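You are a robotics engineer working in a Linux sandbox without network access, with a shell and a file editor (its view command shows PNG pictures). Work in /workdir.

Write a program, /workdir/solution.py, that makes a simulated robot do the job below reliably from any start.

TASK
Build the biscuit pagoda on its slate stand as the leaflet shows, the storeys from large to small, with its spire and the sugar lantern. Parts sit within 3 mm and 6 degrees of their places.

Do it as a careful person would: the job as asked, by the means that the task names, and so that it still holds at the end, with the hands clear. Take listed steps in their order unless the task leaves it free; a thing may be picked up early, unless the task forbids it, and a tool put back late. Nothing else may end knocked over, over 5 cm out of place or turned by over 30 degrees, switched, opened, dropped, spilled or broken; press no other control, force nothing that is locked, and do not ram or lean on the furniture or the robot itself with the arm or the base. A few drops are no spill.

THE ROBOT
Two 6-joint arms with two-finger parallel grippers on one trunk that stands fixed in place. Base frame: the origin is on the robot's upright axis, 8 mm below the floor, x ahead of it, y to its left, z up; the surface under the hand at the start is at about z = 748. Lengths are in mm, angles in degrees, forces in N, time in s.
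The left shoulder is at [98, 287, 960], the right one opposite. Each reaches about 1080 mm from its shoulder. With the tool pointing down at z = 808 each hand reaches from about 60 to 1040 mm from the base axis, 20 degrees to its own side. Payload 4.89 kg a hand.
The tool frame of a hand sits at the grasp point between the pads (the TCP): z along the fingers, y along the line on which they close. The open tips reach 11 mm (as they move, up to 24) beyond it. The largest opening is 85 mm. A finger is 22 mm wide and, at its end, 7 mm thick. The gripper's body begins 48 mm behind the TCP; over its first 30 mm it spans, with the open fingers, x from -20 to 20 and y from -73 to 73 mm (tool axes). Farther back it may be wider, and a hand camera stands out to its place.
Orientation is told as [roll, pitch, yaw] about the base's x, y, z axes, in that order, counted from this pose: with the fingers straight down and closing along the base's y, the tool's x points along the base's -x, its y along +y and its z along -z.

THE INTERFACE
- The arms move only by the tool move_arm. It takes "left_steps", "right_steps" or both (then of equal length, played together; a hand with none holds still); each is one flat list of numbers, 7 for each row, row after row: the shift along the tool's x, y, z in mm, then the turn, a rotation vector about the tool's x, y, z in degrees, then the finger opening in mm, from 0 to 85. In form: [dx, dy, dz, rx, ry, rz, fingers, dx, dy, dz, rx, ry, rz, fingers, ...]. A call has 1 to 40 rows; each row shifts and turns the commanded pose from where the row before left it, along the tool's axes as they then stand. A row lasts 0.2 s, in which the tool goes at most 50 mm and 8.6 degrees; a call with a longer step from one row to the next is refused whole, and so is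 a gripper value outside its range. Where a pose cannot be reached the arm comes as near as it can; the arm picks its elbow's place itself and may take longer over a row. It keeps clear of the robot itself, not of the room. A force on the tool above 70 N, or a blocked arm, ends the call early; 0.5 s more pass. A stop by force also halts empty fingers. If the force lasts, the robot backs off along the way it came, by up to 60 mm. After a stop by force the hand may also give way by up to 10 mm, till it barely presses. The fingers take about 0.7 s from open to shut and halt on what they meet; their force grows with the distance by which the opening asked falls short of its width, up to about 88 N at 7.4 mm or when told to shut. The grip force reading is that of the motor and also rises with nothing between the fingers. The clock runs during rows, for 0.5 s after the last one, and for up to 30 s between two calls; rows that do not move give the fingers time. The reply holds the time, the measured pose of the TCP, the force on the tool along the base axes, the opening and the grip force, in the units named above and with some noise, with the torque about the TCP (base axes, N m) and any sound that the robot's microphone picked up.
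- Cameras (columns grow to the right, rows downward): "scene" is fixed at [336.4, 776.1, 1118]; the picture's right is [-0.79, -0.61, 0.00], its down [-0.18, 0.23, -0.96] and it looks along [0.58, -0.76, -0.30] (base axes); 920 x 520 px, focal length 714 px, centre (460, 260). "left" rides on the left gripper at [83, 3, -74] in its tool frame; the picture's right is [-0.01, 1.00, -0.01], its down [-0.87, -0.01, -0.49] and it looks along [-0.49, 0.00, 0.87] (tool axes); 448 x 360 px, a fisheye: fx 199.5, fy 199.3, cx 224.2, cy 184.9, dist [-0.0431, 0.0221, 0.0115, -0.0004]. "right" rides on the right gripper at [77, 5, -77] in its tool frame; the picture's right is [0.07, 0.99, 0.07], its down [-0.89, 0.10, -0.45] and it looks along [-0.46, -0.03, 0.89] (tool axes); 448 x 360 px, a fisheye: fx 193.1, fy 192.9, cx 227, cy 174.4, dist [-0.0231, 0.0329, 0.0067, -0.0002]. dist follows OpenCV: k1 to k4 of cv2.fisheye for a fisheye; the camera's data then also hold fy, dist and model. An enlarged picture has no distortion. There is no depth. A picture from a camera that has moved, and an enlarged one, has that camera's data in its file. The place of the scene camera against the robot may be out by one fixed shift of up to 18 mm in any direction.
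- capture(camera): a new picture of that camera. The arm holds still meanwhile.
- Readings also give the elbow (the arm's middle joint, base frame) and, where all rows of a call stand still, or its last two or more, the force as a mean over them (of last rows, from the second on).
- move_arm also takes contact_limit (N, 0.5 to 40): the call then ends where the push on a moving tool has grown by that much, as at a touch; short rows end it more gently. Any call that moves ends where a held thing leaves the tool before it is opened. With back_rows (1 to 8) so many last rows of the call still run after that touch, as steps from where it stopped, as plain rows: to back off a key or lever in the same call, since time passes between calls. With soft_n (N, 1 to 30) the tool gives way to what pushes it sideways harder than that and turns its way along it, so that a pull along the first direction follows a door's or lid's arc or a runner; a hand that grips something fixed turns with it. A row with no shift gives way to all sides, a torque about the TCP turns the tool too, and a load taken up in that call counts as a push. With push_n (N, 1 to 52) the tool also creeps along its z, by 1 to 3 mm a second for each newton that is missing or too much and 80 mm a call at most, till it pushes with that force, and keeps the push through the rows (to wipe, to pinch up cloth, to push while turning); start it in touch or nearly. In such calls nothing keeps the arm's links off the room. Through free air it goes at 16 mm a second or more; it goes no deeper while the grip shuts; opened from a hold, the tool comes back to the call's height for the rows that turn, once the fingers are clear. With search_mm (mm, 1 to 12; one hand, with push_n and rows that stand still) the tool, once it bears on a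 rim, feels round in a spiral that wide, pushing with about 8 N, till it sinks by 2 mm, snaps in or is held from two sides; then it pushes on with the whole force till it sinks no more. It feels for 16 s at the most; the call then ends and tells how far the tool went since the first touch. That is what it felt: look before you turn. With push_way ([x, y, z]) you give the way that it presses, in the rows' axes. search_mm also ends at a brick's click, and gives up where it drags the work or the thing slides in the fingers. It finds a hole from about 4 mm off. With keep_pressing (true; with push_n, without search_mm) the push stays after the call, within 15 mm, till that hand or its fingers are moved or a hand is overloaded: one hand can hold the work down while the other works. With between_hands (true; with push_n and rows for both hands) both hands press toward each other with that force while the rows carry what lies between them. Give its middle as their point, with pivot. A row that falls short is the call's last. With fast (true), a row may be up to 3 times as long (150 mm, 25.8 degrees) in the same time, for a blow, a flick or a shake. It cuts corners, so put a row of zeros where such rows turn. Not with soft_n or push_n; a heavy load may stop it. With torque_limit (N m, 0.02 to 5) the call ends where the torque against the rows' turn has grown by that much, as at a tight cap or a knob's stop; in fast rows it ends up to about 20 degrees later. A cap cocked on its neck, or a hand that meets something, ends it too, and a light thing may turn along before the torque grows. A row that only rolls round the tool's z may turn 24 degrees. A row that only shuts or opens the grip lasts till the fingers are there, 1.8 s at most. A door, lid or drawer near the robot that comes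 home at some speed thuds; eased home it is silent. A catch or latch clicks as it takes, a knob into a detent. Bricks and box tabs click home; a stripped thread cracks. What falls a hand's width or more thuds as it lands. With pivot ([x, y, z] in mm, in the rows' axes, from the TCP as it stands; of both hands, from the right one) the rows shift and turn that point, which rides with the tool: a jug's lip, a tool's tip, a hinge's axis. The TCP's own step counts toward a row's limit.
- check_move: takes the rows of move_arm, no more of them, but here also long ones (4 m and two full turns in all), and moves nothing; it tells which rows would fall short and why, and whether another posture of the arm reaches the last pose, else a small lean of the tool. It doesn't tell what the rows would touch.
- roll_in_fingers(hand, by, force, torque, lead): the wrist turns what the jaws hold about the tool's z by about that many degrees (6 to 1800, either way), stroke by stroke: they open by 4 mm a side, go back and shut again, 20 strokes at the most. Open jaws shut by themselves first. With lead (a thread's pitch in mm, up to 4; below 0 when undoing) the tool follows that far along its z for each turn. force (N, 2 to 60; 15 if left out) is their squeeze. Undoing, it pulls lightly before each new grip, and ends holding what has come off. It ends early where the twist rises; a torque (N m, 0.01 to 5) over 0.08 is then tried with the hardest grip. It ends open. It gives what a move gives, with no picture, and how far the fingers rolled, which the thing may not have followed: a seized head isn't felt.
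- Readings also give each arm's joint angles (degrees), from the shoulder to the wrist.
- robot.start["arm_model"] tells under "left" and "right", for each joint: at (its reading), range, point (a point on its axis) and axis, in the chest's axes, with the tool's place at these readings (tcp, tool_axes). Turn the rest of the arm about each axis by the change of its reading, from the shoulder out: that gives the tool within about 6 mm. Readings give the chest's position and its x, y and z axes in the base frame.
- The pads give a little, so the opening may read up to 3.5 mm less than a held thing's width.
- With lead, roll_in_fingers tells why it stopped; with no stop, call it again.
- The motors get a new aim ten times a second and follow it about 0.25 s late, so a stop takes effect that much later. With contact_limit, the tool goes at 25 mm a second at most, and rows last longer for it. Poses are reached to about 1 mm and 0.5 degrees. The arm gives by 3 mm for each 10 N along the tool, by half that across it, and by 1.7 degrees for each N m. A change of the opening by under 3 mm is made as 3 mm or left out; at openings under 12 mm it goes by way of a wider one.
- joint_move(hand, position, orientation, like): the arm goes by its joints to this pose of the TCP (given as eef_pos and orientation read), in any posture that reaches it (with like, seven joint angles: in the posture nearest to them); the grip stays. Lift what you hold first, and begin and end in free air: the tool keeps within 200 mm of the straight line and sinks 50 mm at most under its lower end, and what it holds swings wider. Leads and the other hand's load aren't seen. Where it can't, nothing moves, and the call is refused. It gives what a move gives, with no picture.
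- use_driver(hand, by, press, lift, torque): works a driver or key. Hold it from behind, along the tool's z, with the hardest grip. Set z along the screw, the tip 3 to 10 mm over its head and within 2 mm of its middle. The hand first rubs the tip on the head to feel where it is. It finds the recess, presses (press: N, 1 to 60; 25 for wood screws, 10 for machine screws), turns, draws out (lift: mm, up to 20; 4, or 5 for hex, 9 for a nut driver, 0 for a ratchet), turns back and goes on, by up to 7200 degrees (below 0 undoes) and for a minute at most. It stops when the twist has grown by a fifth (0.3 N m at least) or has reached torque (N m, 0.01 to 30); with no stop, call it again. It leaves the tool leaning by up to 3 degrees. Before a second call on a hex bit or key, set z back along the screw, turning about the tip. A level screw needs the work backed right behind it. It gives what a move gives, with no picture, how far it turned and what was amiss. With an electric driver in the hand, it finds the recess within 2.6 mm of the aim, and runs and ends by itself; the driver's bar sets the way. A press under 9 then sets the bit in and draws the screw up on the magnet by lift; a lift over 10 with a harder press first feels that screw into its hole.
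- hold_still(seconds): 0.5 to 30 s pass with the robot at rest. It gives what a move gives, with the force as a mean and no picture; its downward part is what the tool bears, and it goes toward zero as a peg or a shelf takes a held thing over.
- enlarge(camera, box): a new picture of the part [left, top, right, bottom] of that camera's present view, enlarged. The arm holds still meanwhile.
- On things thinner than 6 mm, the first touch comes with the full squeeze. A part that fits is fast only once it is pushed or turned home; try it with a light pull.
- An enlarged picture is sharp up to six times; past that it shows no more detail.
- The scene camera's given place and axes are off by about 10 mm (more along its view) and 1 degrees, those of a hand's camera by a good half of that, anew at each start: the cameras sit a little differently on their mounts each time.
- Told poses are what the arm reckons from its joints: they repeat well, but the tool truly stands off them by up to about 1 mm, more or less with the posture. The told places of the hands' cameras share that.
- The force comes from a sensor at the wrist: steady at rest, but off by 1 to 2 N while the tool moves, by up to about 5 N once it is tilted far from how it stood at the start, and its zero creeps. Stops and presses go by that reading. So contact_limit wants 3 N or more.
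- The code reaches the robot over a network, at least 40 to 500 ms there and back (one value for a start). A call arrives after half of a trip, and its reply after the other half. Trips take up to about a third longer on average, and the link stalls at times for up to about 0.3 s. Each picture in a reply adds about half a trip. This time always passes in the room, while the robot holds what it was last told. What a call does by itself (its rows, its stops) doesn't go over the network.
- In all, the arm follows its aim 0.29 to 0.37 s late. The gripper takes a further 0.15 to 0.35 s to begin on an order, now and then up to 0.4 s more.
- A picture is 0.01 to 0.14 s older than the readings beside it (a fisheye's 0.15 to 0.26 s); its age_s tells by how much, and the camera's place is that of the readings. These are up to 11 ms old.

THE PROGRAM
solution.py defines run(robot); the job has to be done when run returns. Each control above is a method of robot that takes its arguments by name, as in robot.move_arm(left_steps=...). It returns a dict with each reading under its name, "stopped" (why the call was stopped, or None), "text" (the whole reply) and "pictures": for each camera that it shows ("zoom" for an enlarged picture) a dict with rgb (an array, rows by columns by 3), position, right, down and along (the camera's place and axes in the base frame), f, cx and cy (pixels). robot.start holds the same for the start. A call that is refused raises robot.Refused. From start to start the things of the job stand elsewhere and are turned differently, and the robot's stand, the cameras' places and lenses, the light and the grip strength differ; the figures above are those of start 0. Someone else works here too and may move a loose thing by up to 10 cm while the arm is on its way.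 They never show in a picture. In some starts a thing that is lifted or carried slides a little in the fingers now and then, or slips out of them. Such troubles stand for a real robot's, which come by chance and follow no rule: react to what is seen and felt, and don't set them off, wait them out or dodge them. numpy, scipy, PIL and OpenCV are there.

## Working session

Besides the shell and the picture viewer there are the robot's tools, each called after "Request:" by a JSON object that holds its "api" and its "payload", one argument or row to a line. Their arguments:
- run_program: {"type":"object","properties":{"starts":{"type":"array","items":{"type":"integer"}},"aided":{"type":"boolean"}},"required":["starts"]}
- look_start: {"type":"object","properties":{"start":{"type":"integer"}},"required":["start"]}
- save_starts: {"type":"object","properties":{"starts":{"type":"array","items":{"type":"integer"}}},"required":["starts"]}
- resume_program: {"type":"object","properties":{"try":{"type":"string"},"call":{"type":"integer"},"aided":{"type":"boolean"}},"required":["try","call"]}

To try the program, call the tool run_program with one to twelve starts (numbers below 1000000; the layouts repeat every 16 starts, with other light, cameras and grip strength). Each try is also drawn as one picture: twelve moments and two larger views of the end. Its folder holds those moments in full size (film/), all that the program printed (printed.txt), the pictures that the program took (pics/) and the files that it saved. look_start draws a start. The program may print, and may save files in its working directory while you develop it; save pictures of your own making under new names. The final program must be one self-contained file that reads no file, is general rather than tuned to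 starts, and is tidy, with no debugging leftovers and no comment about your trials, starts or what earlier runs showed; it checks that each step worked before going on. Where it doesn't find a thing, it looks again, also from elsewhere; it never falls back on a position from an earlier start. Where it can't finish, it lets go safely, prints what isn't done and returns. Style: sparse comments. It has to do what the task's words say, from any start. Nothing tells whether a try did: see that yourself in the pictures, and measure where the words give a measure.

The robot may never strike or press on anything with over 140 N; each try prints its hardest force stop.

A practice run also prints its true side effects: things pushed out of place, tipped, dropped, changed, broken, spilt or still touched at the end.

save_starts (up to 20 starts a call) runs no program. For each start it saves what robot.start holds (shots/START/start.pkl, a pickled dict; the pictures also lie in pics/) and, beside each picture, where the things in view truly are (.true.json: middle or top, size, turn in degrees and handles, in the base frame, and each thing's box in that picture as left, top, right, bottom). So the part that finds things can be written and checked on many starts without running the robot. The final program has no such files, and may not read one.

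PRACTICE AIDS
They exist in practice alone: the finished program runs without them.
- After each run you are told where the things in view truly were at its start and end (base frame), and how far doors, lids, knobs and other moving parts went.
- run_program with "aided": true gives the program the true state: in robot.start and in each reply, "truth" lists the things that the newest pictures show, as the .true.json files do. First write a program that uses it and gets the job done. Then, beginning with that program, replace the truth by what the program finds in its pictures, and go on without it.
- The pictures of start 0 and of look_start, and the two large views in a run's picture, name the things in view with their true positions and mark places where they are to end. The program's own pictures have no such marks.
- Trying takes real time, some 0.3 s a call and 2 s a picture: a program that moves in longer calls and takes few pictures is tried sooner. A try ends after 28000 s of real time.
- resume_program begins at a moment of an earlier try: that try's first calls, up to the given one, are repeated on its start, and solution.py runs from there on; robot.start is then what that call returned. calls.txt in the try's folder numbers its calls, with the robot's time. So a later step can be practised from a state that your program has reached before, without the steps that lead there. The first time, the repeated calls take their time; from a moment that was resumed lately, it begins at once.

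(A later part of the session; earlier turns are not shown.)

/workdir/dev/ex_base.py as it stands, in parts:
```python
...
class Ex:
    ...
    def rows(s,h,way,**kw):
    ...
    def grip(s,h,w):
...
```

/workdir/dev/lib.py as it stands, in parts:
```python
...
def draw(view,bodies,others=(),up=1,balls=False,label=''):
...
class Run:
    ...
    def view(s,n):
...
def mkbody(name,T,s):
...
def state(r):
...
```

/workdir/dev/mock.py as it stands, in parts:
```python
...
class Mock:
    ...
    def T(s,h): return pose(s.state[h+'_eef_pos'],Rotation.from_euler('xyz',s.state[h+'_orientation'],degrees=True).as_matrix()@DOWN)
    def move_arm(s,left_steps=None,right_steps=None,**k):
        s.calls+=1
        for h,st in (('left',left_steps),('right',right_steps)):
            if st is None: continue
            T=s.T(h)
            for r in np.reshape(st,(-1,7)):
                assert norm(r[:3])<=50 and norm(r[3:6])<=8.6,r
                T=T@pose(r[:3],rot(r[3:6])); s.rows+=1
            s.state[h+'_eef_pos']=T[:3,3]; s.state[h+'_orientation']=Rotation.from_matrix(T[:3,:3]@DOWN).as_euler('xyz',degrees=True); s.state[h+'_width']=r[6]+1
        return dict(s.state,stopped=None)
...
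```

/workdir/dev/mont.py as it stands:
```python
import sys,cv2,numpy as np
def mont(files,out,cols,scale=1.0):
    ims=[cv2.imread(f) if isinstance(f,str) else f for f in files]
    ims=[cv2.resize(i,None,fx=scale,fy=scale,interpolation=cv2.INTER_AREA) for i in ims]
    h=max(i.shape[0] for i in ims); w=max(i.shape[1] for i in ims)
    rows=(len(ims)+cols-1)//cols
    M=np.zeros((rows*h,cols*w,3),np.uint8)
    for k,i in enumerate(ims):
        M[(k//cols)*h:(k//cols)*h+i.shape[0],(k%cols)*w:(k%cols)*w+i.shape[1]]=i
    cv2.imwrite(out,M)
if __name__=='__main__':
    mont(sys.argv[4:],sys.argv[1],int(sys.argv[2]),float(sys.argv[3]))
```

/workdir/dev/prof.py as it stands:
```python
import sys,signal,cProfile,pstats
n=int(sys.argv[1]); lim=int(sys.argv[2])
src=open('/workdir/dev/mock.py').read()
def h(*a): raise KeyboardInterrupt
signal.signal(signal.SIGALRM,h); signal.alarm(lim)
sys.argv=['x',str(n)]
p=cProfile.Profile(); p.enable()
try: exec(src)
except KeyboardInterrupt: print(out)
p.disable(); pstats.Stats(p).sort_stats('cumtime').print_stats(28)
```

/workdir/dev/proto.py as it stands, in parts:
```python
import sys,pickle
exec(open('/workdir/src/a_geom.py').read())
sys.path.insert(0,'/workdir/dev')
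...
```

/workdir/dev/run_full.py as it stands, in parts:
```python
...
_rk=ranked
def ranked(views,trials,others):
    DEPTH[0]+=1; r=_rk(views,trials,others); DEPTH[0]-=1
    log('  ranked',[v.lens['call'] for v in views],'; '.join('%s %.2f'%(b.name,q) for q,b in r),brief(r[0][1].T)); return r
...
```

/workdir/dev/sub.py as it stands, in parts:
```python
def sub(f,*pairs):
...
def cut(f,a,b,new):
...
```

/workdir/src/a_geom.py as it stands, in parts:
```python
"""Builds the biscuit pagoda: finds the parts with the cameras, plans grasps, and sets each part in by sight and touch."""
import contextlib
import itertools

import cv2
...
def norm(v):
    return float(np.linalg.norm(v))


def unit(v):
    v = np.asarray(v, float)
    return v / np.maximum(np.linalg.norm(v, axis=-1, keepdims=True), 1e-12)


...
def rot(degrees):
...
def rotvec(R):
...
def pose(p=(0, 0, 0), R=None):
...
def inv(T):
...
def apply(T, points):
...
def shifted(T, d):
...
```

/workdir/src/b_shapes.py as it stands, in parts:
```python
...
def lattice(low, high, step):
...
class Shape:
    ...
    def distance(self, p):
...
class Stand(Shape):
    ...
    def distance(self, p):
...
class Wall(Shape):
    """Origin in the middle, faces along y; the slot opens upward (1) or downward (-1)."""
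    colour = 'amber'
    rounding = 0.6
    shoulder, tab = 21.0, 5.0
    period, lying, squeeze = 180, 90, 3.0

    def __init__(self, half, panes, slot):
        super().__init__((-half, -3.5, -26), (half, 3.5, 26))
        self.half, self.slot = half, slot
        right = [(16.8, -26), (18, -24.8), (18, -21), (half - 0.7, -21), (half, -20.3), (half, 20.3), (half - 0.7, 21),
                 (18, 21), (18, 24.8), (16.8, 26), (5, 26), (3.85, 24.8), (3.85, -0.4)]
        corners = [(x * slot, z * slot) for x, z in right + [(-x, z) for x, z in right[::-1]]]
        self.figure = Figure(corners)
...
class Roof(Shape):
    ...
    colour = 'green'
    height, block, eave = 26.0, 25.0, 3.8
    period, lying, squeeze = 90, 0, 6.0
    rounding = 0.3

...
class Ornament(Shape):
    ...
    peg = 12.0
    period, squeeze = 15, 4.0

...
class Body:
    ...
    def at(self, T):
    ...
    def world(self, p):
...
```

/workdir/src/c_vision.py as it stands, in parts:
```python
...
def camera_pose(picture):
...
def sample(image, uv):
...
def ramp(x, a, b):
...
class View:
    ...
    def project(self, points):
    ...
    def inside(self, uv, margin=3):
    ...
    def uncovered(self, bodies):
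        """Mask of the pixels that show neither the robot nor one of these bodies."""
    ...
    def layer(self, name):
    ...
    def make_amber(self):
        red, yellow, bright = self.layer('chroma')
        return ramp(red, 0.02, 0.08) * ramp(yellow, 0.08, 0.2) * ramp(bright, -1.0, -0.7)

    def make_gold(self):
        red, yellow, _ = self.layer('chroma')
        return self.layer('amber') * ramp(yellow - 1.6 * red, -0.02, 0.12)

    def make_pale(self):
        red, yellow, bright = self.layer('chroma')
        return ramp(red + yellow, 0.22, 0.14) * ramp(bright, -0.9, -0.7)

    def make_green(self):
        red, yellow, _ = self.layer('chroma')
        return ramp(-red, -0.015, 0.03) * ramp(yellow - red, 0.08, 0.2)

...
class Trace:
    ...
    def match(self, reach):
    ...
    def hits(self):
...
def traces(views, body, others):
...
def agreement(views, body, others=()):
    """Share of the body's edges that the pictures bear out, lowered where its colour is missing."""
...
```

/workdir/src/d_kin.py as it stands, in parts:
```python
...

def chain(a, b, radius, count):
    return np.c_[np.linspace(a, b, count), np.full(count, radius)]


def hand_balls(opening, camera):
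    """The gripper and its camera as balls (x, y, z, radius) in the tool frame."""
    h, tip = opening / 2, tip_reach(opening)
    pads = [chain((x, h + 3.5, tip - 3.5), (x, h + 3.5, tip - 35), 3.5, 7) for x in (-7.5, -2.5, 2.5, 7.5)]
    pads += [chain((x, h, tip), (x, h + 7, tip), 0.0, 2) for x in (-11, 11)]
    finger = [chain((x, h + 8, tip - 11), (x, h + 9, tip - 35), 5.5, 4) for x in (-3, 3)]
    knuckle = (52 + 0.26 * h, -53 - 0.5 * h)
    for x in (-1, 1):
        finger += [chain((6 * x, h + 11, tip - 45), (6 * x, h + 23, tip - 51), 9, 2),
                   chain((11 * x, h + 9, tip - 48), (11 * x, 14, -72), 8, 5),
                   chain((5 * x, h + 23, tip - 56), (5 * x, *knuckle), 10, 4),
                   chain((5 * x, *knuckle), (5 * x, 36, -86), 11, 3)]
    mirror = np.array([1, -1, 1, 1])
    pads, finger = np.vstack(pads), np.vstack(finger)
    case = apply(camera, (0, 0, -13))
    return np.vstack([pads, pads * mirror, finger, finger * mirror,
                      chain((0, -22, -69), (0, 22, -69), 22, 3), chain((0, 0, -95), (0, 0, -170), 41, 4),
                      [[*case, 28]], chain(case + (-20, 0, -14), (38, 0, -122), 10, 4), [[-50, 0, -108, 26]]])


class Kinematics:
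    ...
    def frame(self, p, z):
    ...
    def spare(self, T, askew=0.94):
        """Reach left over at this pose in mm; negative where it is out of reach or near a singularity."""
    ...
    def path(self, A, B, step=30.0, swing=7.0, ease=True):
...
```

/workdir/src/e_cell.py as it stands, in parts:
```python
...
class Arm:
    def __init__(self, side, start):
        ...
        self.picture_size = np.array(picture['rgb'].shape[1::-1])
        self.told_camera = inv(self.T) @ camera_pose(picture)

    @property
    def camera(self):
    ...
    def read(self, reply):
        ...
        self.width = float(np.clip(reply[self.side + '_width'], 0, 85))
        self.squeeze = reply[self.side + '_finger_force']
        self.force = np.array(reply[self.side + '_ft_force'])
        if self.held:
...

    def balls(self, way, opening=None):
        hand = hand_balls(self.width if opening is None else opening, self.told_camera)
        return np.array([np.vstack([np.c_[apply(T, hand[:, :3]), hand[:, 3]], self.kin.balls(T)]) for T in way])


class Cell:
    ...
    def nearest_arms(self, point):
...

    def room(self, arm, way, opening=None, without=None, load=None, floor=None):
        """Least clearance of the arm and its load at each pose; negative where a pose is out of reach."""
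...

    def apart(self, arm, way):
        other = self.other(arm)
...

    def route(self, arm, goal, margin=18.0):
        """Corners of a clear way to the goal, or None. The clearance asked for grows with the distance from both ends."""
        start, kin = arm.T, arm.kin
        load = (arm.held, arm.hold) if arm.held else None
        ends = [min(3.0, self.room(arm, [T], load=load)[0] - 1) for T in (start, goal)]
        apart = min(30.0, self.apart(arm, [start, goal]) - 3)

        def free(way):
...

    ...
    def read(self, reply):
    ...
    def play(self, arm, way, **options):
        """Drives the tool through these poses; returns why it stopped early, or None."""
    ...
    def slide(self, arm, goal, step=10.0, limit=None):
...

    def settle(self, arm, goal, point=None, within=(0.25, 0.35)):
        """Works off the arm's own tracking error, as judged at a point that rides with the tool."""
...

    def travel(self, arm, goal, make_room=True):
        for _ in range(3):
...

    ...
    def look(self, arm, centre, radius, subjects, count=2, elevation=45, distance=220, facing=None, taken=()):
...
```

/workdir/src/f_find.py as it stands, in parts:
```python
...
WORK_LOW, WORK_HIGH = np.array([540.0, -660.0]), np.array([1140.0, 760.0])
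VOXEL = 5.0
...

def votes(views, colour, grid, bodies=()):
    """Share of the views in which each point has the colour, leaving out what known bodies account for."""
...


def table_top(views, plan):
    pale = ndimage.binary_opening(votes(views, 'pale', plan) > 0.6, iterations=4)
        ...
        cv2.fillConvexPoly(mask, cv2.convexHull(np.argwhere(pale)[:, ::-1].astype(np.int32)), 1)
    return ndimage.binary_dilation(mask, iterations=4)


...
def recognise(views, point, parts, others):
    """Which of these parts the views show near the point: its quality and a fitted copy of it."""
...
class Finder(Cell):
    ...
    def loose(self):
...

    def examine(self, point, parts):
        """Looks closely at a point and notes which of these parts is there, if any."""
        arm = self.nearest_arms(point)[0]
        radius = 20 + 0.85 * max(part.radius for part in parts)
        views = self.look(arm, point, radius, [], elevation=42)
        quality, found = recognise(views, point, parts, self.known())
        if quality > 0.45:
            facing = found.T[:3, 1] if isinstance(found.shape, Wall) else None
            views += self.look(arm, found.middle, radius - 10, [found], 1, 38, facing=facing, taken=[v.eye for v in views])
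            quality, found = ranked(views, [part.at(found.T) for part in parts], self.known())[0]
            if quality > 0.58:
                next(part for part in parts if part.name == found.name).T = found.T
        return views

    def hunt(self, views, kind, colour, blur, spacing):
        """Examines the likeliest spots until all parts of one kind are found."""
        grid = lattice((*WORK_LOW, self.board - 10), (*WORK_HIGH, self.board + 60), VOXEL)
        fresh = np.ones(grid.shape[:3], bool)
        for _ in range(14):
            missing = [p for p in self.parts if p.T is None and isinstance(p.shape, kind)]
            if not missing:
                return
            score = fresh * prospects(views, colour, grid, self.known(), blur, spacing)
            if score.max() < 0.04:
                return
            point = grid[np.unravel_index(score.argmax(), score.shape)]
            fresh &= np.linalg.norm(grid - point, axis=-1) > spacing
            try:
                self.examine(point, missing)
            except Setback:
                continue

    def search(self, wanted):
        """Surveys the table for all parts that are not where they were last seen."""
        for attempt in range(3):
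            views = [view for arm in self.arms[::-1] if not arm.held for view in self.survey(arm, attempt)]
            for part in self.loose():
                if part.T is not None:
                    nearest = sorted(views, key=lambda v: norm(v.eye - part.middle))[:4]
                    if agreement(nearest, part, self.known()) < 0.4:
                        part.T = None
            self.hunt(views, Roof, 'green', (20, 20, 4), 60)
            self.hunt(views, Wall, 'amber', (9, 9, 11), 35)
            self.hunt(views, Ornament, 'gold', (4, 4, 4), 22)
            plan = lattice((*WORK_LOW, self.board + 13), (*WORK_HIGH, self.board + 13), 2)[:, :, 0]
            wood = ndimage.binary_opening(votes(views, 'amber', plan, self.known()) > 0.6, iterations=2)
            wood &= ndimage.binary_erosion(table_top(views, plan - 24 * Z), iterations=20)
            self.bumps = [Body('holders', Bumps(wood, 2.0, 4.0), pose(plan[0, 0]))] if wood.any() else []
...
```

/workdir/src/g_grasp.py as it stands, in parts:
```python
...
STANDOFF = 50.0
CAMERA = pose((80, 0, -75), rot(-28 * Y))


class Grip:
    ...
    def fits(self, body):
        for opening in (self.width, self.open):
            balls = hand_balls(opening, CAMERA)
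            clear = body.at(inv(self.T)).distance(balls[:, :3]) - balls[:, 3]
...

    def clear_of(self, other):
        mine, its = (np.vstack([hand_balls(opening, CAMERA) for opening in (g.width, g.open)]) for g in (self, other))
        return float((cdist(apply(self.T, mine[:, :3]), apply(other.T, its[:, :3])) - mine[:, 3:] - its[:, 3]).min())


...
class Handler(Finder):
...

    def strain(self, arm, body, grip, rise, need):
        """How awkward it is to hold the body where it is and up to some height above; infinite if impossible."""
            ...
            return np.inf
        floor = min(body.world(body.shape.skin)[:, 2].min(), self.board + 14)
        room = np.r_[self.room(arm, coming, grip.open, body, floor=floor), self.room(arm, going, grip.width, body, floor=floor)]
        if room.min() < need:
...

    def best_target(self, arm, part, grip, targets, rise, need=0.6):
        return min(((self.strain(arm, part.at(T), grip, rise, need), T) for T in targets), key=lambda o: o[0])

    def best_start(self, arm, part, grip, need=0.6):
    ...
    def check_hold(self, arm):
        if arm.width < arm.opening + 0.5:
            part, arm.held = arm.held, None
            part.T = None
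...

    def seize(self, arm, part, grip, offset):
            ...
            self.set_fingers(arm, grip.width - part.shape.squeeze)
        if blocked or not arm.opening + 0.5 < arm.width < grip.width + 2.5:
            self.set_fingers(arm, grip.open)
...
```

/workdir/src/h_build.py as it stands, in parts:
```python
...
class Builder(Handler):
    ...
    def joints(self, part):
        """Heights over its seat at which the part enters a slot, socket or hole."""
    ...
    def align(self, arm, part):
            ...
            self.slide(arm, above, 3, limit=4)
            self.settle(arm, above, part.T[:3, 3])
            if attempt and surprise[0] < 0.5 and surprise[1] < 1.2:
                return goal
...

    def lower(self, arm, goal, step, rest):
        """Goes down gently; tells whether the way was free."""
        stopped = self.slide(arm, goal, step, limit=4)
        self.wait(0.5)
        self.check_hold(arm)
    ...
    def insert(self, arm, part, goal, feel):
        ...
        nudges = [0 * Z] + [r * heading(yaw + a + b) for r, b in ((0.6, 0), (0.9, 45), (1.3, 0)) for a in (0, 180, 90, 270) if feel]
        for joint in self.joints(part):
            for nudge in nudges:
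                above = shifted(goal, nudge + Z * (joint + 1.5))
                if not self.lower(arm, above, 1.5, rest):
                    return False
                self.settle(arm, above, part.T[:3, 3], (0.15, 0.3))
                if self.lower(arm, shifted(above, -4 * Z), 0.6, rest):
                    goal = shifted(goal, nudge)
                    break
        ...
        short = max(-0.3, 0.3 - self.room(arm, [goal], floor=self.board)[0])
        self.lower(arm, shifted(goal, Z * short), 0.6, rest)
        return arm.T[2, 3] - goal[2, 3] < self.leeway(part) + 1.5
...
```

```bash
cd /workdir && cat > dev/show.py <<'E'
exec(open('/workdir/dev/lib.py').read())
r=Run(sys.argv[1]); rows=[]
raw='raw' in sys.argv
for n in map(int,[a for a in sys.argv[2:] if a!='raw']):
    R=r.rec[n]; B=[mkbody(*b) for b in R['after']]; O=[mkbody(*b) for b in R['others'] if b[0] not in [x.name for x in B]]
    V=[r.view(c) for c in R['views']]
    for v,s in zip(V,R.get('shifts',[])): v.shift=s
    if raw: rows+=[cv2.resize(v.rgb[:,:,::-1],(448,448)) for v in V]
    rows+=[cv2.resize(draw(v,B,O,label='R%d v%d'%(n,v.lens['call'])),(448,448)) for v in V]
    print(n,[(b.name,['%.2f/%d'%(t.match(1.0).hits().mean(),len(t)) for t in traces(V,b,B+O)],'%.2f'%agreement(V,b,B+O)) for b in B])
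while len(rows)%3: rows.append(np.zeros((448,448,3),np.uint8))
cv2.imwrite('/tmp/a.png',np.vstack([np.hstack(rows[i:i+3]) for i in range(0,len(rows),3)]))
E
python dev/show.py 009_start10 42 raw
```

```text
42 [('large roof', ['0.70/109', '0.79/76', '0.67/160'], '0.70'), ('large wall, slot up', ['0.94/192', '0.90/51'], '0.37'), ('large wall, slot down', ['0.96/50', '0.93/177', '0.17/6'], '0.64'), ('slate stand', ['0.95/85', '0.85/114', '0.93/30'], '0.90')]
```

View /tmp/a.png

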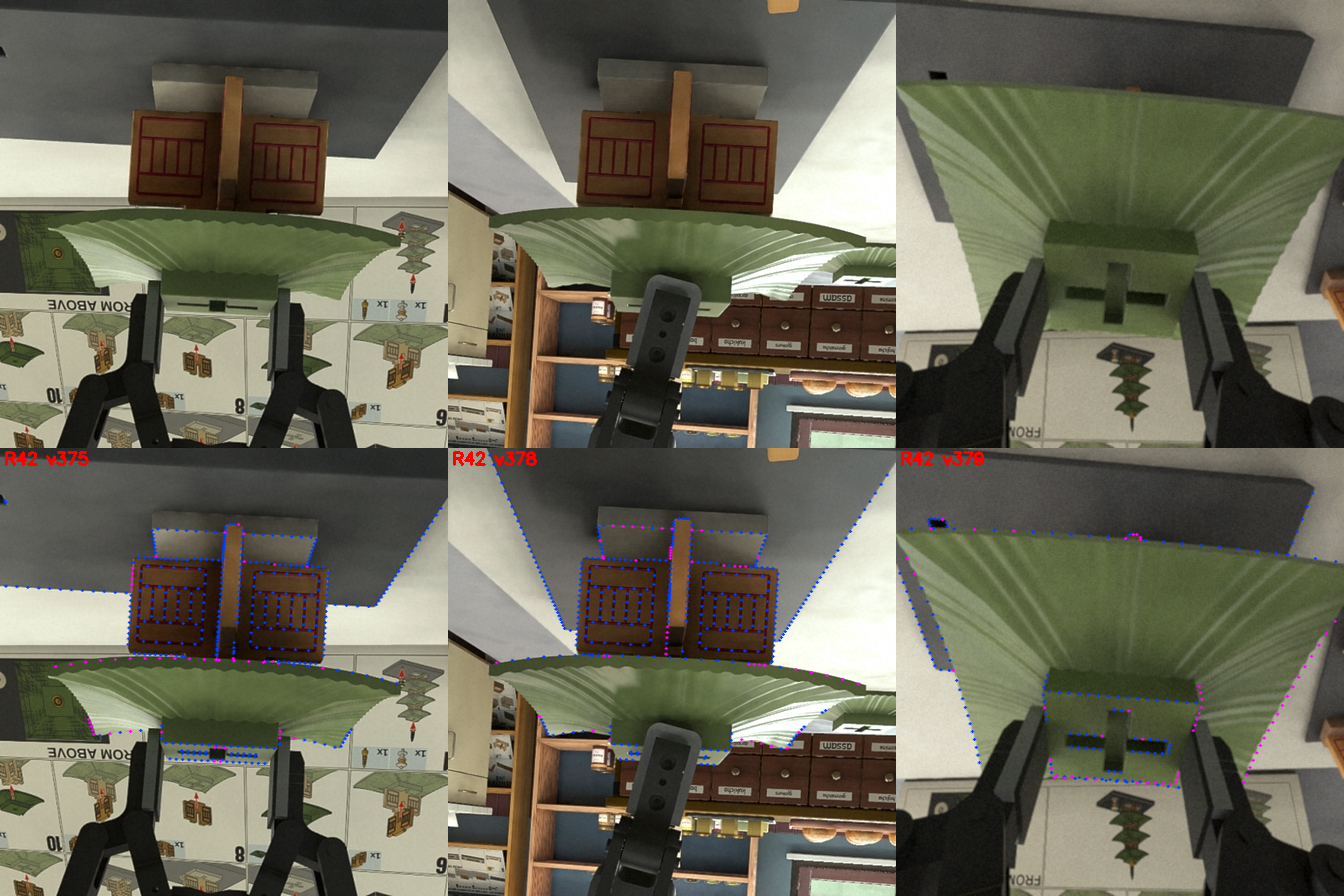

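```bash
cd /workdir && python - <<'E'
import sys; sys.path.insert(0,'dev')
from sub import *
sub('a_geom.py',("import contextlib\n","import contextlib\nimport functools\n"))
sub('c_vision.py',
("""        red, yellow, bright = self.layer('chroma')
        return ramp(red, 0.02, 0.08) * ramp(yellow, 0.08, 0.2) * ramp(bright, -1.0, -0.7)

    def make_gold(self):
        red, yellow, _ = self.layer('chroma')
        return self.layer('amber') * ramp(yellow - 1.6 * red, -0.02, 0.12)
""","""        red, yellow, _ = self.layer('chroma')
        return ramp(red, 0.02, 0.08) * ramp(yellow, 0.08, 0.2)

    def make_tan(self):
        return self.layer('amber') * ramp(self.layer('chroma')[2], -1.0, -0.7)

    def make_gold(self):
        red, yellow, _ = self.layer('chroma')
        return self.layer('tan') * ramp(yellow - 1.6 * red, -0.02, 0.12)
"""))
cut('f_find.py',"def votes(","def table_top",'''def votes(views, colour, grid, bodies=(), sideways=False):
    """Share of the views in which each point has the colour, leaving out what known bodies account for."""
    alike = [b for b in bodies if b.shape.colour == ('green' if colour == 'green' else 'amber')]
    total = weight = single = 0
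    for view in views:
        uv, ray = view.project(grid), view.eye - grid
        far = np.linalg.norm(ray, axis=-1)
        tint = sample(view.layer(colour) * view.uncovered(alike), uv)
        telling = sample(view.uncovered(bodies), uv)
        if sideways:
            telling = telling * ramp(ray[..., 2] / far, 1.0, 0.6)
        w = view.inside(uv) * ramp(far, 800, 400) * np.maximum(tint, telling)
        total, weight, single = total + w * tint, weight + w, np.maximum(single, w * tint)
    return (total - 0.6 * single) / (weight + 0.3)


''')
cut('f_find.py',"    return ndimage.binary_dilation(mask","def ranked",'''    return mask > 0


def spots(share, blur, spacing):
    """How well each point of the grid suits a coloured spot of this size."""
    return (ndimage.gaussian_filter(share, np.array(blur) / VOXEL, mode='constant')
            - 0.4 * ndimage.gaussian_filter(share, (spacing / VOXEL, spacing / VOXEL, 0)))


''')
cut('f_find.py',"    def examine(","    def search(",'''    def examine(self, point, parts):
        """Looks closely at a point for one of these parts and notes which of their kind is there, if any."""
        arm = self.nearest_arms(point)[0]
        radius = 20 + 0.85 * max(part.radius for part in parts)
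        views = self.look(arm, point, radius, [], elevation=42)
        quality, found = recognise(views, point, parts, self.known())
        if quality > 0.45:
            facing = found.T[:3, 1] if isinstance(found.shape, Wall) else None
            views += self.look(arm, found.middle, radius - 10, [found], 1, 38, facing=facing, taken=[v.eye for v in views])
            kin = {part.name: part for part in self.loose() if type(part.shape) is type(found.shape)}
            quality, found = ranked(views, [part.at(found.T) for part in kin.values()], self.known())[0]
            if quality > 0.58:
                kin[found.name].T = found.T

    def prospects(self, views, kind, grid):
        """How likely each point of the grid is to hold a part of this kind that is not yet known."""
        known = self.known()
        if kind is Roof:
            score = spots(votes(views, 'green', grid, known), (20, 20, 4), kind.spacing)
        elif kind is Wall:
            score = spots(votes(views, 'tan', grid, known), (9, 9, 11), kind.spacing)
        else:  # from above, the lantern's cap hides its colour
            score = spots(sum(votes(views, colour, grid, known, sideways=True) for colour in ('tan', 'gold')), (4, 4, 4), kind.spacing)
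            for wall in (b for b in known if isinstance(b.shape, Wall)):
                score[np.linalg.norm(grid - wall.middle, axis=-1) < 60] *= 0.6
        table = ndimage.gaussian_filter(table_top(views, grid[:, :, 0]).astype(float), 4)
        return score * (0.25 + 0.75 * table[..., None] ** 2)

    def hunt(self, views, kind):
        """Examines the likeliest spots until all parts of one kind are found."""
        grid = lattice((*WORK_LOW, self.board - 10), (*WORK_HIGH, self.board + 60), VOXEL)
        fresh = np.ones(grid.shape[:3], bool)
        for _ in range(14):
            missing = [p for p in self.parts if p.T is None and isinstance(p.shape, kind)]
            score = fresh * self.prospects(views, kind, grid) if missing else np.zeros(1)
            if score.max() < 0.04:
                return
            point = grid[np.unravel_index(score.argmax(), score.shape)]
            fresh &= np.linalg.norm(grid - point, axis=-1) > kind.spacing
            with contextlib.suppress(Setback):
                self.examine(point, missing)

''')
sub('f_find.py',("""            self.hunt(views, Roof, 'green', (20, 20, 4), 60)
            self.hunt(views, Wall, 'amber', (9, 9, 11), 35)
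            self.hunt(views, Ornament, 'gold', (4, 4, 4), 22)
""","""            for kind in (Roof, Wall, Ornament):
                self.hunt(views, kind)
"""),("votes(views, 'amber', plan, self.known())","votes(views, 'tan', plan, self.known())"),("iterations=20)","iterations=16)"))
sub('b_shapes.py',("period, lying, squeeze = 180, 90, 3.0","period, lying, squeeze, spacing = 180, 90, 4.5, 35"),
("period, lying, squeeze = 90, 0, 6.0","period, lying, squeeze, spacing = 90, 0, 6.0, 60"),
("period, squeeze = 15, 4.0","period, squeeze, spacing = 15, 4.5, 22"))
sub('d_kin.py',("""def chain(a, b, radius, count):
    return np.c_[np.linspace(a, b, count), np.full(count, radius)]


def hand_balls(opening, camera):
    \"\"\"The gripper and its camera as balls (x, y, z, radius) in the tool frame.\"\"\"
""","""def chain(a, b, radius, count):
    balls = np.full((count, 4), float(radius))
    balls[:, :3] = a + np.arange(count)[:, None] / (count - 1) * np.subtract(b, a)
    return balls


def carry(way, balls):
    \"\"\"Balls given in the tool frame, at each of these poses.\"\"\"
    way = np.array(way)
    moved = np.tile(balls, (len(way), 1, 1))
    moved[..., :3] = balls[:, :3] @ way[:, :3, :3].transpose(0, 2, 1) + way[:, None, :3, 3]
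    return moved


@functools.lru_cache(256)
def hand_balls(opening, case=(86, 0, -86)):
    \"\"\"The gripper and its camera's case as balls (x, y, z, radius) in the tool frame.\"\"\"
"""),("    case = apply(camera, (0, 0, -13))\n",""),("chain(case + (-20, 0, -14),","chain(np.add(case, (-20, 0, -14)),"))
sub('a_geom.py',("""    return float(np.linalg.norm(v))""","""    return float(np.vdot(v, v)) ** 0.5"""),
("""    return v / np.maximum(np.linalg.norm(v, axis=-1, keepdims=True), 1e-12)""","""    return v / ((norm(v) if v.ndim == 1 else np.linalg.norm(v, axis=-1, keepdims=True)) + 1e-12)"""))
sub('e_cell.py',("""        self.told_camera = inv(self.T) @ camera_pose(picture)
""","""        self.told_camera = inv(self.T) @ camera_pose(picture)
        self.case = tuple(apply(self.told_camera, (0, 0, -13)))
"""),("""        hand = hand_balls(self.width if opening is None else opening, self.told_camera)
        return np.array([np.vstack([np.c_[apply(T, hand[:, :3]), hand[:, 3]], self.kin.balls(T)]) for T in way])
""","""        hand = hand_balls(self.width if opening is None else opening, self.case)
        return np.concatenate([carry(way, hand), [self.kin.balls(T) for T in way]], 1)
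"""))
cut('e_cell.py',"    def room(","    def apart(",'''    def clearance(self, balls, without=None, floor=None):
        """Least distance of each set of balls from all known things. Given a floor, the fingers may go down to it."""
        bulky = balls[..., 3] > 6
        height = balls[..., 2] - balls[..., 3] - self.board
        level = self.clutter if floor is None else np.where(bulky, 8.0, floor - self.board)
        behind = np.where(bulky, self.back + 0.45 * height - balls[..., 0] - balls[..., 3], 99)
        clear = np.minimum(height - level, behind)
        for body in self.known(without) + self.bumps:
            near = ((balls[..., :3] - body.middle) ** 2).sum(2) < (balls[..., 3] + body.radius + 25) ** 2
            if near.any():
                clear[near] = np.minimum(clear[near], body.distance(balls[near][:, :3]) - balls[near][:, 3] - 3 * bulky[near])
        return clear.min(1)

    def room(self, arm, way, opening=None, without=None, load=None, floor=None):
        """Least clearance of the arm and its load at each pose; negative where a pose is out of reach."""
        if min(arm.kin.spare(T) for T in way) < 3:
            return np.full(len(way), -99.0)
        balls = arm.balls(way, opening)
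        if load:
            skin = apply(arm.hold, load.shape.skin[::1 + len(load.shape.skin) // 150] * load.scale)
            balls = np.concatenate([balls, carry(way, np.c_[skin, np.zeros(len(skin))])], 1)
        return self.clearance(balls, without or arm.held, floor)

''')
sub('e_cell.py',("""        start, kin = arm.T, arm.kin
        load = (arm.held, arm.hold) if arm.held else None
""","""        start, kin, load = arm.T, arm.kin, arm.held
"""))
cut('e_cell.py',"    def settle(","    def travel(",'''    def settle(self, arm, goal, point=None, within=0.4):
        """The arm moves in steps of about a millimetre: nudges it until a point that rides with the tool is over its goal."""
        mark = np.zeros(3) if point is None else apply(inv(arm.T), point)
        for attempt in range(9):
            miss, twist = apply(goal, mark) - apply(arm.T, mark), rotvec(goal @ inv(arm.T))
            twist *= np.abs(twist) > 0.5 + 0.03 * attempt
            miss[2] *= abs(miss[2]) > 0.7
            if norm(miss) < within + 0.04 * attempt and not twist.any():
                return
            here = apply(arm.T, mark)
            aim = pose(here + 0.7 * miss, rot(0.7 * twist)) @ shifted(arm.T, -here)
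            self.play(arm, arm.kin.path(arm.T, aim, 2.0, 1.0, ease=False) + [aim] * 2)

''')
sub('g_grasp.py',("CAMERA = pose((80, 0, -75), rot(-28 * Y))\n",""),("balls = hand_balls(opening, CAMERA)","balls = hand_balls(opening)"),
("hand_balls(opening, CAMERA) for","hand_balls(opening) for"),
("""        return min(((self.strain(arm, part.at(T), grip, rise, need), T) for T in targets), key=lambda o: o[0])
""","""        floor = min(apply(targets[0], part.shape.skin * part.scale)[:, 2].min(), self.board + 14)
        clear = self.clearance(carry(np.array(targets) @ grip.T, hand_balls(grip.open, arm.case)), part, floor)
        return min(((self.strain(arm, part.at(T), grip, rise, floor, need), T) for T, room in zip(targets, clear) if room >= need),
                   key=lambda o: o[0], default=(np.inf, None))
"""),("def strain(self, arm, body, grip, rise, need):","def strain(self, arm, body, grip, rise, floor, need):"),
("        floor = min(body.world(body.shape.skin)[:, 2].min(), self.board + 14)\n        room","        room"),
("        if arm.width < arm.opening + 0.5:\n","        if not arm.gripping:\n"),
("not arm.opening + 0.5 < arm.width < grip.width + 2.5:","not arm.gripping or abs(arm.width - grip.width + 1) > 3.5:"))
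sub('e_cell.py',("""        self.squeeze = reply[self.side + '_finger_force']
""","""        self.gripping = reply[self.side + '_finger_force'] > 1.5 and self.width > 1
"""))
sub('h_build.py',("self.settle(arm, above, part.T[:3, 3])\n","self.settle(arm, above, part.T[:3, 3], 0.8)\n"),
("""    def lower(self, arm, goal, step, rest):
        \"\"\"Goes down gently; tells whether the way was free.\"\"\"
        stopped = self.slide(arm, goal, step, limit=4)
""","""    def lower(self, arm, height, step, rest):
        \"\"\"Goes straight down, gently; tells whether the way was free.\"\"\"
        stopped = self.slide(arm, shifted(arm.T, Z * (height - arm.T[2, 3])), step, limit=4)
"""),
("""                above = shifted(goal, nudge + Z * (joint + 1.5))
                if not self.lower(arm, above, 1.5, rest):
                    return False
                self.settle(arm, above, part.T[:3, 3], (0.15, 0.3))
                if self.lower(arm, shifted(above, -4 * Z), 0.6, rest):
""","""                above = shifted(goal, nudge + Z * (joint + 2))
                if not self.lower(arm, above[2, 3], 1.5, rest):
                    return False
                self.settle(arm, above, part.world(Z * mouth), 0.2)
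                if self.lower(arm, above[2, 3] - 4.7, 0.6, rest):
"""),("self.lower(arm, shifted(goal, Z * short), 0.6, rest)","self.lower(arm, goal[2, 3] + short, 0.6, rest)"),
("""        for joint in self.joints(part):
            for nudge""","""        for joint, mouth in zip(self.joints(part), part.shape.low[2] * np.array([1, 0, 1])):
            for nudge"""))
sub('/workdir/dev/mock.py',("s.state[h+'_width']=r[6]+1","s.state[h+'_width']=r[6]+3; s.state[h+'_finger_force']=20"))
E
cat src/*.py dev/wrap.py dev/run_full.py > solution.py && python -c "import solution"
(OMP_NUM_THREADS=1 timeout 200 python dev/prof.py 2 120 > /tmp/p2.txt 2>&1 &) ; OMP_NUM_THREADS=1 timeout 200 python dev/prof.py 8 120 > /tmp/p8.txt 2>&1; cut -c1-350 /tmp/p2.txt | head -5; cut -c1-350 /tmp/p8.txt | head -28|cut -c1-250
```

```text
Setback: the sugar lantern cannot be reached.
Setback: the sugar lantern cannot be reached.
['lwu:L0/0', 'lwd:L10/10', 'lr:R29/29', 'mwu:L20/20', 'mwd:L0/0', 'mr:R29/29', 'swu:L10/10', 'swd:NONE', 'HANDOVER', 'sr:L18/18', 'sl:NONE(9s)', 's:NONE', 'sl:NONE(11s)', 'sl:NONE(11s)', 'sl:NONE(12s)', 'sl:NONE(9s)', 's:NONE', 'sl:NONE(11s)', 'sl:NONE(12s)', 'sl:NONE(12s)', 'sl:NONE(9s)', 's:NONE']
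         63383764 function calls (63035229 primitive calls) in 119.995 seconds

Setback: the sugar lantern cannot be reached.
Setback: the sugar lantern cannot be reached.
Setback: the sugar lantern cannot be reached.
Setback: the sugar lantern cannot be reached.
Setback: the sugar lantern cannot be reached.
['lwu:L0/0', 'lwd:L10/10*3', 'lr:R0/0', 'mwu:L0/0', 'mwd:L0/0', 'mr:R0/0', 'swu:L10/10*3', 'swd:L0/0', 'sl:NONE(5s)', 'sl:NONE(6s)', 'sl:NONE(8s)', 'sl:NONE(5s)', 'sl:NONE(6s)', 'sl:NONE(8s)', 'sl:NONE(5s)', 'sl:NONE(6s)', 'sl:NONE(8s)', 'sl:NONE(5s)
         42391975 function calls (42223627 primitive calls) in 119.994 seconds

   Ordered by: cumulative time
   List reduced from 2697 to 28 due to restriction <28>

   ncalls  tottime  percall  cumtime  percall filename:lineno(function)
    543/1    0.007    0.000  120.001  120.001 {built-in method builtins.exec}
        1    0.000    0.000  119.073  119.073 /workdir/src/h_build.py:267(build)
       22    0.000    0.000  119.072    5.412 /workdir/src/h_build.py:255(advance)
       14    0.001    0.000  111.359    7.954 /workdir/src/h_build.py:228(fetch)
       24    0.001    0.000  110.352    4.598 <string>:44(choose)
       24    0.090    0.004  110.350    4.598 /workdir/src/g_grasp.py:116(choose)
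        6    0.000    0.000  108.374   18.062 /workdir/src/h_build.py:220(set_aside)
    21333    0.378    0.000  102.786    0.005 /workdir/src/g_grasp.py:99(best_target)
    15156    0.204    0.000   89.772    0.006 /workdir/src/g_grasp.py:105(best_start)
    51373   26.942    0.001   70.713    0.001 /workdir/src/e_cell.py:67(clearance)
256285/106008    0.219    0.000   47.106    0.000 {built-in method builtins.min}
    47421    0.194    0.000   46.688    0.001 /workdir/src/g_grasp.py:102(<genexpr>)
    26089    0.552    0.000   46.450    0.002 /workdir/src/g_grasp.py:85(strain)
    30040    0.107    0.000   39.016    0.001 /workdir/src/e_cell.py:80(room)
  1708253   25.459    0.000   25.459    0.000 {method 'reduce' of 'numpy.ufunc' objects}
   577242    0.293    0.000   20.149    0.000 {method 'sum' of 'numpy.ndarray' objects}
```

Request:
{"api": "run_program", "payload": {
  "starts": [0,10,3],
  "aided": true
}}

```text
start 0: the program ran to its end; ended at 1109 s after 584 calls; force stops 0; side effects: pagoda walla broken; pagoda wallb is still touched; picture: runs/012_start0/film.png
truly, at the start (base frame, mm): slate pagoda stand middle [799.0, 161.0, 771.0], turned -105.0 degrees; large wall biscuit middle [745.0, 346.0, 793.0], turned 76.0 degrees; large chocolate roof middle [908.0, -77.0, 772.0], turned 176.0 degrees; large wall biscuit middle [950.0, 421.0, 793.0], turned 76.0 degrees; middle wall biscuit middle [863.0, 443.0, 793.0], turned 76.0 degrees; small wall biscuit middle [775.0, 465.0, 793.0], turned 76.0 degrees; middle chocolate roof middle [888.0, -216.0, 772.0], turned 169.0 degrees; small wall biscuit middle [833.0, 324.0, 793.0], turned 76.0 degrees; small chocolate roof middle [732.0, -56.0, 772.0], turned 36.0 degrees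; middle wall biscuit middle [920.0, 302.0, 793.0], turned 76.0 degrees; gilded chocolate spire middle [652.0, -166.0, 785.0], turned 119.0 degrees; sugar lantern middle [821.0, -284.0, 791.0], turned -80.0 degrees; ornament holder middle [756.0, -200.0, 767.0], turned -90.0 degrees; biscuit holder middle [848.0, 383.0, 766.0], turned -104.0 degrees
truly, at the end (base frame, mm): slate pagoda stand middle [799.0, 161.0, 771.0], turned -105.0 degrees; large wall biscuit middle [806.0, 185.0, 866.0], turned -14.0 degrees; large chocolate roof middle [908.0, -77.0, 772.0], turned 176.0 degrees; large wall biscuit middle [828.0, 178.0, 784.0], turned 76.0 degrees; middle wall biscuit middle [863.0, 443.0, 793.0], turned 76.0 degrees; small wall biscuit middle [775.0, 465.0, 793.0], turned 76.0 degrees; middle chocolate roof middle [888.0, -216.0, 772.0], turned 169.0 degrees; small wall biscuit middle [833.0, 324.0, 793.0], turned 76.0 degrees; small chocolate roof middle [732.0, -56.0, 772.0], turned 36.0 degrees; middle wall biscuit middle [920.0, 302.0, 793.0], turned 76.0 degrees; gilded chocolate spire middle [652.0, -166.0, 785.0], turned 119.0 degrees; sugar lantern middle [821.0, -284.0, 791.0], turned -80.0 degrees; white prep board middle [830.0, 149.0, 754.0], turned -90.0 degrees; biscuit holder middle [848.0, 383.0, 766.0], turned -104.0 degrees; leaflet middle [1147.0, 130.0, 880.0], turned -87.0 degrees; ornament holder middle [756.0, -200.0, 767.0], turned -90.0 degrees
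Setback: the right arm did not arrive.
Setback: the large wall, slot up does not keep still over its seat.
Setback: the large wall, slot up does not keep still over its seat.
Setback: the large wall, slot up does not keep still over its seat.
Setback: the large wall, slot down does not sit right.
Setback: the large wall, slot down or its seat does not look as it should.
Setback: the large wall, slot down or its seat does not look as it should.
Setback: the large wall, slot down or its seat does not look as it should.
Setback: the large wall, slot down or its seat does not look as it should.
Setback: the large wall, slot down or its seat does not look as it should.
Setback: the large wall, slot down or its seat does not look as it should.
Setback: the large wall, slot down or its seat does not look as it should.
Not in place: large wall, slot down; large roof; middle wall, slot up; middle wall, slot down; middle roof; small wall, slot up; small wall, slot down; small roof; sugar lantern; spire.
calls 584 clock 1108.7 cpu 130

start 10: the program ran to its end; ended at 1945 s after 1136 calls; force stops 0; side effects: pagoda wallb is still touched; picture: runs/012_start10/film.png
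truly, at the start (base frame, mm): slate pagoda stand middle [834.0, 17.0, 766.0], turned -102.0 degrees; large wall biscuit middle [973.0, 335.0, 788.0], turned -88.0 degrees; large chocolate roof middle [950.0, -196.0, 767.0], turned 84.0 degrees; large wall biscuit middle [792.0, 201.0, 788.0], turned -88.0 degrees; middle wall biscuit middle [885.0, 205.0, 788.0], turned -88.0 degrees; small wall biscuit middle [978.0, 208.0, 788.0], turned -88.0 degrees; middle chocolate roof middle [958.0, -351.0, 767.0], turned -9.0 degrees; small wall biscuit middle [880.0, 332.0, 788.0], turned -88.0 degrees; small chocolate roof middle [796.0, -176.0, 767.0], turned 157.0 degrees; middle wall biscuit middle [787.0, 328.0, 788.0], turned -88.0 degrees; gilded chocolate spire middle [743.0, -420.0, 793.0], turned -118.0 degrees; sugar lantern middle [723.0, -310.0, 787.0], turned -128.0 degrees; ornament holder middle [803.0, -332.0, 762.0], turned -90.0 degrees; white prep board middle [879.0, 5.0, 748.0], turned -90.0 degrees
truly, at the end (base frame, mm): slate pagoda stand middle [834.0, 17.0, 766.0], turned -102.0 degrees; large wall biscuit middle [839.0, 40.0, 798.0], turned -12.0 degrees; large chocolate roof middle [839.0, 40.0, 831.0], turned 79.0 degrees; large wall biscuit middle [839.0, 40.0, 798.0], turned 78.0 degrees; middle wall biscuit middle [839.0, 39.0, 864.0], turned -11.0 degrees; small wall biscuit middle [839.0, 38.0, 931.0], turned -101.0 degrees; middle chocolate roof middle [839.0, 39.0, 897.0], turned -11.0 degrees; small wall biscuit middle [838.0, 38.0, 986.0], turned 169.0 degrees; small chocolate roof middle [796.0, -176.0, 767.0], turned 157.0 degrees; middle wall biscuit middle [839.0, 39.0, 864.0], turned 79.0 degrees; gilded chocolate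 spire middle [743.0, -420.0, 793.0], turned -118.0 degrees; sugar lantern middle [723.0, -310.0, 787.0], turned -128.0 degrees; white prep board middle [879.0, 5.0, 748.0], turned -90.0 degrees; biscuit holder middle [883.0, 268.0, 761.0], turned 92.0 degrees; leaflet middle [1159.0, -32.0, 875.0], turned -91.0 degrees; ornament holder middle [803.0, -332.0, 762.0], turned -90.0 degrees
Setback: the large roof does not keep still over its seat.
Setback: the small wall, slot up does not keep still over its seat.
Setback: the small wall, slot down does not keep still over its seat.
Setback: the small wall, slot down does not keep still over its seat.
Setback: the small wall, slot down does not keep still over its seat.
Setback: the small wall, slot down does not keep still over its seat.
Setback: no clear way for the right arm.
Setback: the small wall, slot down does not keep still over its seat.
Setback: the small wall, slot down does not keep still over its seat.
Setback: the small wall, slot down does not keep still over its seat.
Not in place: small wall, slot down; small roof; sugar lantern; spire.
calls 1136 clock 1944.7 cpu 141

start 3: the program ran to its end; ended at 2635 s after 1296 calls; force stops 0; side effects: pagoda walla broken; pagoda wallb broken; picture: runs/012_start3/film.png
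truly, at the start (base frame, mm): slate pagoda stand middle [812.0, 184.0, 760.0], turned -80.0 degrees; large wall biscuit middle [870.0, 567.0, 782.0], turned -61.0 degrees; large chocolate roof middle [925.0, -3.0, 761.0], turned -96.0 degrees; large wall biscuit middle [773.0, 370.0, 782.0], turned -61.0 degrees; middle wall biscuit middle [852.0, 414.0, 782.0], turned -61.0 degrees; small wall biscuit middle [931.0, 459.0, 782.0], turned -61.0 degrees; middle chocolate roof middle [924.0, -145.0, 761.0], turned 179.0 degrees; small wall biscuit middle [791.0, 523.0, 782.0], turned -61.0 degrees; small chocolate roof middle [774.0, 3.0, 761.0], turned 102.0 degrees; middle wall biscuit middle [712.0, 478.0, 782.0], turned -61.0 degrees; gilded chocolate spire middle [824.0, -201.0, 786.0], turned -76.0 degrees; sugar lantern middle [748.0, -198.0, 784.0], turned -40.0 degrees; ornament holder middle [772.0, -143.0, 757.0], turned 38.0 degrees; biscuit holder middle [822.0, 469.0, 755.0], turned 119.0 degrees; white prep board middle [835.0, 193.0, 743.0], turned -88.0 degrees
truly, at the end (base frame, mm): slate pagoda stand middle [812.0, 183.0, 760.0], turned -80.0 degrees; large wall biscuit middle [809.0, 205.0, 791.0], turned 10.0 degrees; large chocolate roof middle [925.0, -3.0, 761.0], turned -96.0 degrees; large wall biscuit middle [808.0, 206.0, 791.0], turned -80.0 degrees; middle wall biscuit middle [852.0, 414.0, 782.0], turned -61.0 degrees; small wall biscuit middle [931.0, 459.0, 782.0], turned -61.0 degrees; middle chocolate roof middle [924.0, -145.0, 761.0], turned 179.0 degrees; small wall biscuit middle [791.0, 523.0, 782.0], turned -61.0 degrees; small chocolate roof middle [774.0, 3.0, 761.0], turned 102.0 degrees; middle wall biscuit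 middle [712.0, 478.0, 782.0], turned -61.0 degrees; gilded chocolate spire middle [824.0, -201.0, 786.0], turned -76.0 degrees; sugar lantern middle [748.0, -198.0, 784.0], turned -40.0 degrees; ornament holder middle [772.0, -143.0, 757.0], turned 38.0 degrees; biscuit holder middle [822.0, 468.0, 755.0], turned 119.0 degrees
Setback: the large wall, slot down does not sit right.
Setback: the large wall, slot down is no longer where it was.
solution.py:1250: UserWarning: Gimbal lock detected. Setting third angle to zero since it is not possible to uniquely determine all angles.
  first = ranked(views, trials, others)[0][1]
solution.py:1251: UserWarning: Gimbal lock detected. Setting third angle to zero since it is not possible to uniquely determine all angles.
  best = max(best, ranked(views, [part.at(first.T) for part in parts], others)[0], key=lambda f: f[0])
Setback: the large wall, slot down does not sit right.
Setback: the large wall, slot down does not sit right.
Setback: the large wall, slot down does not sit right.
Setback: the large wall, slot down does not sit right.
Setback: the large wall, slot down does not sit right.
Setback: the large wall, slot down is no longer where it was.
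Not in place: large wall, slot down; large roof; middle wall, slot up; middle wall, slot down; middle roof; small wall, slot up; small wall, slot down; small roof; sugar lantern; spire.
calls 1296 clock 2634.6 cpu 511
```

```bash
cd /workdir && for s in 0 3; do grep -n -B1 -A1 "< seize" runs/012_start$s/log.txt | grep mv | head -4 | cut -c1-170; done; grep "= measure" runs/012_start0/log.txt | head -24 | cut -c1-200 | sed 's/large wall, slot//'; grep -i -E "heard|crack" runs/012_start*/log.txt | cut -c1-220 | head
```

```text
264-[228 520]  mv l 3  [950.9, 421.1, 815.9] [0.0, 0.0, 75.7] F [0.4, 0.1, 0.6] w 2.1 4.4 84.5  
266-[229 522]  mv l 7 15 [950.8, 421.0, 836.1] [0.0, 0.0, 75.7] F [0.6, -0.1, 0.1] w 2.1 3.6 82.8  
493-[423 838]  mv l 3  [741.2, 328.0, 815.1] [-0.1, -0.2, 76.2] F [0.0, -0.4, 2.4] w 2.1 4.8 79.3  
495-[424 840]  mv l 7 15 [741.3, 328.1, 835.3] [-0.1, -0.2, 76.2] F [-0.2, -0.1, -0.1] w 2.1 4.4 79.0  
231-[207 437]  mv l 3  [773.4, 370.3, 804.3] [-0.3, 0.0, -60.6] F [0.0, -0.5, 0.8] w 2.2 3.2 51.2  
233-[208 439]  mv l 7 15 [773.3, 370.4, 824.2] [-0.3, 0.0, -60.6] F [0.2, -0.2, -0.5] w 2.2 3.2 50.6  
307-[258 520]  mv l 3  [861.4, 582.9, 803.6] [-0.4, -0.3, -60.7] F [-0.1, -0.6, 1.0] w 2.2 3.2 51.7  
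309-[259 522]  mv l 7 15 [861.2, 582.8, 823.6] [-0.4, -0.3, -60.7] F [0.1, -0.4, 0.0] w 2.2 3.2 51.7  
[241 543] = measure  up True [237, 240, 241] q 0.70 0.97 rel [-0.8  -0.47 19.3 ] [ 0.39  0.25 -1.67] hold [ 0.91  0.71 22.37] [-179.96   -0.22 -178.48]
[245 547] = measure  up True [244, 245] q 0.65 0.95 rel [ 0.66 -1.48  8.78] [-0.23 -1.42 -1.56] hold [-0.01 -0.68 22.58] [-179.98    1.43 -176.89]
[266 583] = measure  up True [262, 265, 266] q 0.84 1.00 rel [ 0.2  -1.12 18.25] [0.25 1.28 3.1 ] hold [ 0.01 -1.87 23.09] [179.98   0.26 179.94]
[270 587] = measure  up True [269, 270] q 0.72 0.99 rel [ 0.18 -0.29  8.74] [ 0.59 -0.08  0.37] hold [-0.55 -2.22 23.1 ] [-179.47    0.21  179.87]
[279 602] = measure  up True [275, 278, 279] q 0.73 0.99 rel [-1.07  2.85  9.78] [-0.88 -0.02 -0.52] hold [ 1.29  0.34 21.86] [ 179.86    0.14 -179.84]
[283 606] = measure  up True [282, 283] q 0.75 0.98 rel [ 0.83  0.81 17.65] [-0.03  0.17  0.05] hold [ 0.17  1.56 22.99] [-179.88    0.05 -179.91]
[292 626] = measure  up True [288, 291, 292] q 0.71 0.97 rel [-0.56 -0.91  9.07] [ 0.44  0.09 -1.27] hold [ 0.9   0.75 22.58] [-179.81   -0.16 -178.6 ]
[306 649] = measure  up True [302, 305, 306] q 0.64 0.99 rel [-0.06 -0.12 18.46] [ 0.03  0.33 -0.25] hold [ 0.84  0.57 22.49] [-179.92   -0.1  -178.52]
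[310 652] = measure  up True [309, 310] q 0.53 0.98 rel [ 0.71 -1.7   8.61] [-0.46 -0.74 -2.13] hold [-0.1  -1.   22.84] [ 179.87    0.55 -176.63]
[319 669] = measure  up True [315, 318, 319] q 0.71 0.96 rel [-0.84  1.85  9.07] [0.53 0.68 2.  ] hold [ 0.62  0.7  22.38] [-179.82   -0.24 -178.67]
[323 672] = measure  up True [322, 323] q 0.55 0.97 rel [3.44 0.85 8.51] [-0.38 -3.18  1.66] hold [-2.63  1.46 22.74] [179.76   2.92 179.78]
[332 687] = measure  up True [328, 331, 332] q 0.69 0.98 rel [-2.72 -1.36 18.31] [-0.78  2.99 -2.38] hold [-0.02 -0.29 22.87] [ 178.98   -0.25 -177.6 ]
[347 711] = measure  up True [343, 346, 347] q 0.64 0.99 rel [-1.04  1.54 18.62] [-1.4  -0.1   0.79] hold [ 0.72  0.08 22.83] [ 177.52   -0.34 -178.55]
[351 715] = measure  up True [350, 351] q 0.56 0.99 rel [ 8.49 -1.71  7.09] [ 2.17 -5.08 -0.54] hold [-7.82 -1.49 24.59] [ 179.68    4.69 -177.93]
[361 731] = measure  up True [357, 360, 361] q 0.63 0.99 rel [-2.33 -0.22 20.3 ] [0.24 5.1  0.6 ] hold [-5.41 -2.25 23.25] [ 179.69   -0.15 -178.5 ]
[365 735] = measure  up True [364, 365] q 0.67 0.98 rel [-0.95 -0.03 18.8 ] [0.06 0.81 0.19] hold [-4.78 -2.13 23.35] [ 179.99   -0.78 -178.57]
[374 751] = measure  up True [370, 373, 374] q 0.55 0.99 rel [-4.95  0.27  8.84] [ 0.47 -0.89  1.59] hold [-0.05 -1.41 22.81] [-179.7     0.22 -179.97]
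[388 775] = measure  up True [384, 387, 388] q 0.79 0.99 rel [ 0.82 -0.5  18.83] [-0.23  0.2  -0.13] hold [-0.09 -2.03 23.31] [-179.8     0.23  179.95]
[392 779] = measure  up True [391, 392] q 0.71 0.99 rel [-0.31 -0.52  8.32] [0.18 0.26 0.01] hold [-0.3  -2.2  23.21] [-179.78   -0.13 -179.69]
[410 809] = measure  up True [409, 410] q 0.67 0.96 rel [-0.07  0.03  0.11] [-0.31 -0.04  0.5 ] hold [ 18.75  71.71 403.24] [-140.11   29.41   59.99]
[435 858] = measure  down True [431, 434, 435] q 0.80 0.98 0.71 rel [-1.38  1.25 63.39] [-0.08  0.32  0.28] hold [-18.08   1.46  22.32] [-179.75   -0.46  179.9 ]
[439 862] = measure  down True [438, 439] q 0.69 0.98 0.80 rel [-0.86  0.34 53.23] [ 0.18 -0.01 -0.25] hold [-17.93   1.38  22.06] [-179.89   -0.33  179.94]
[478 923] = measure  down False [477, 478] q 0.42 0.83 0.43 rel [-0.14 -1.29  0.8 ] [-0.16  1.71 -1.15] hold [ 15.71  70.86 403.92] [-144.52  -36.47  128.06]
[504 973] = measure  down False [500, 503, 504] q 0.67 0.96 0.06 rel [-0.29  1.75 65.22] [0.22 0.78 2.16] hold [-18.41   0.68  21.99] [-179.76   -0.71  178.02]
```

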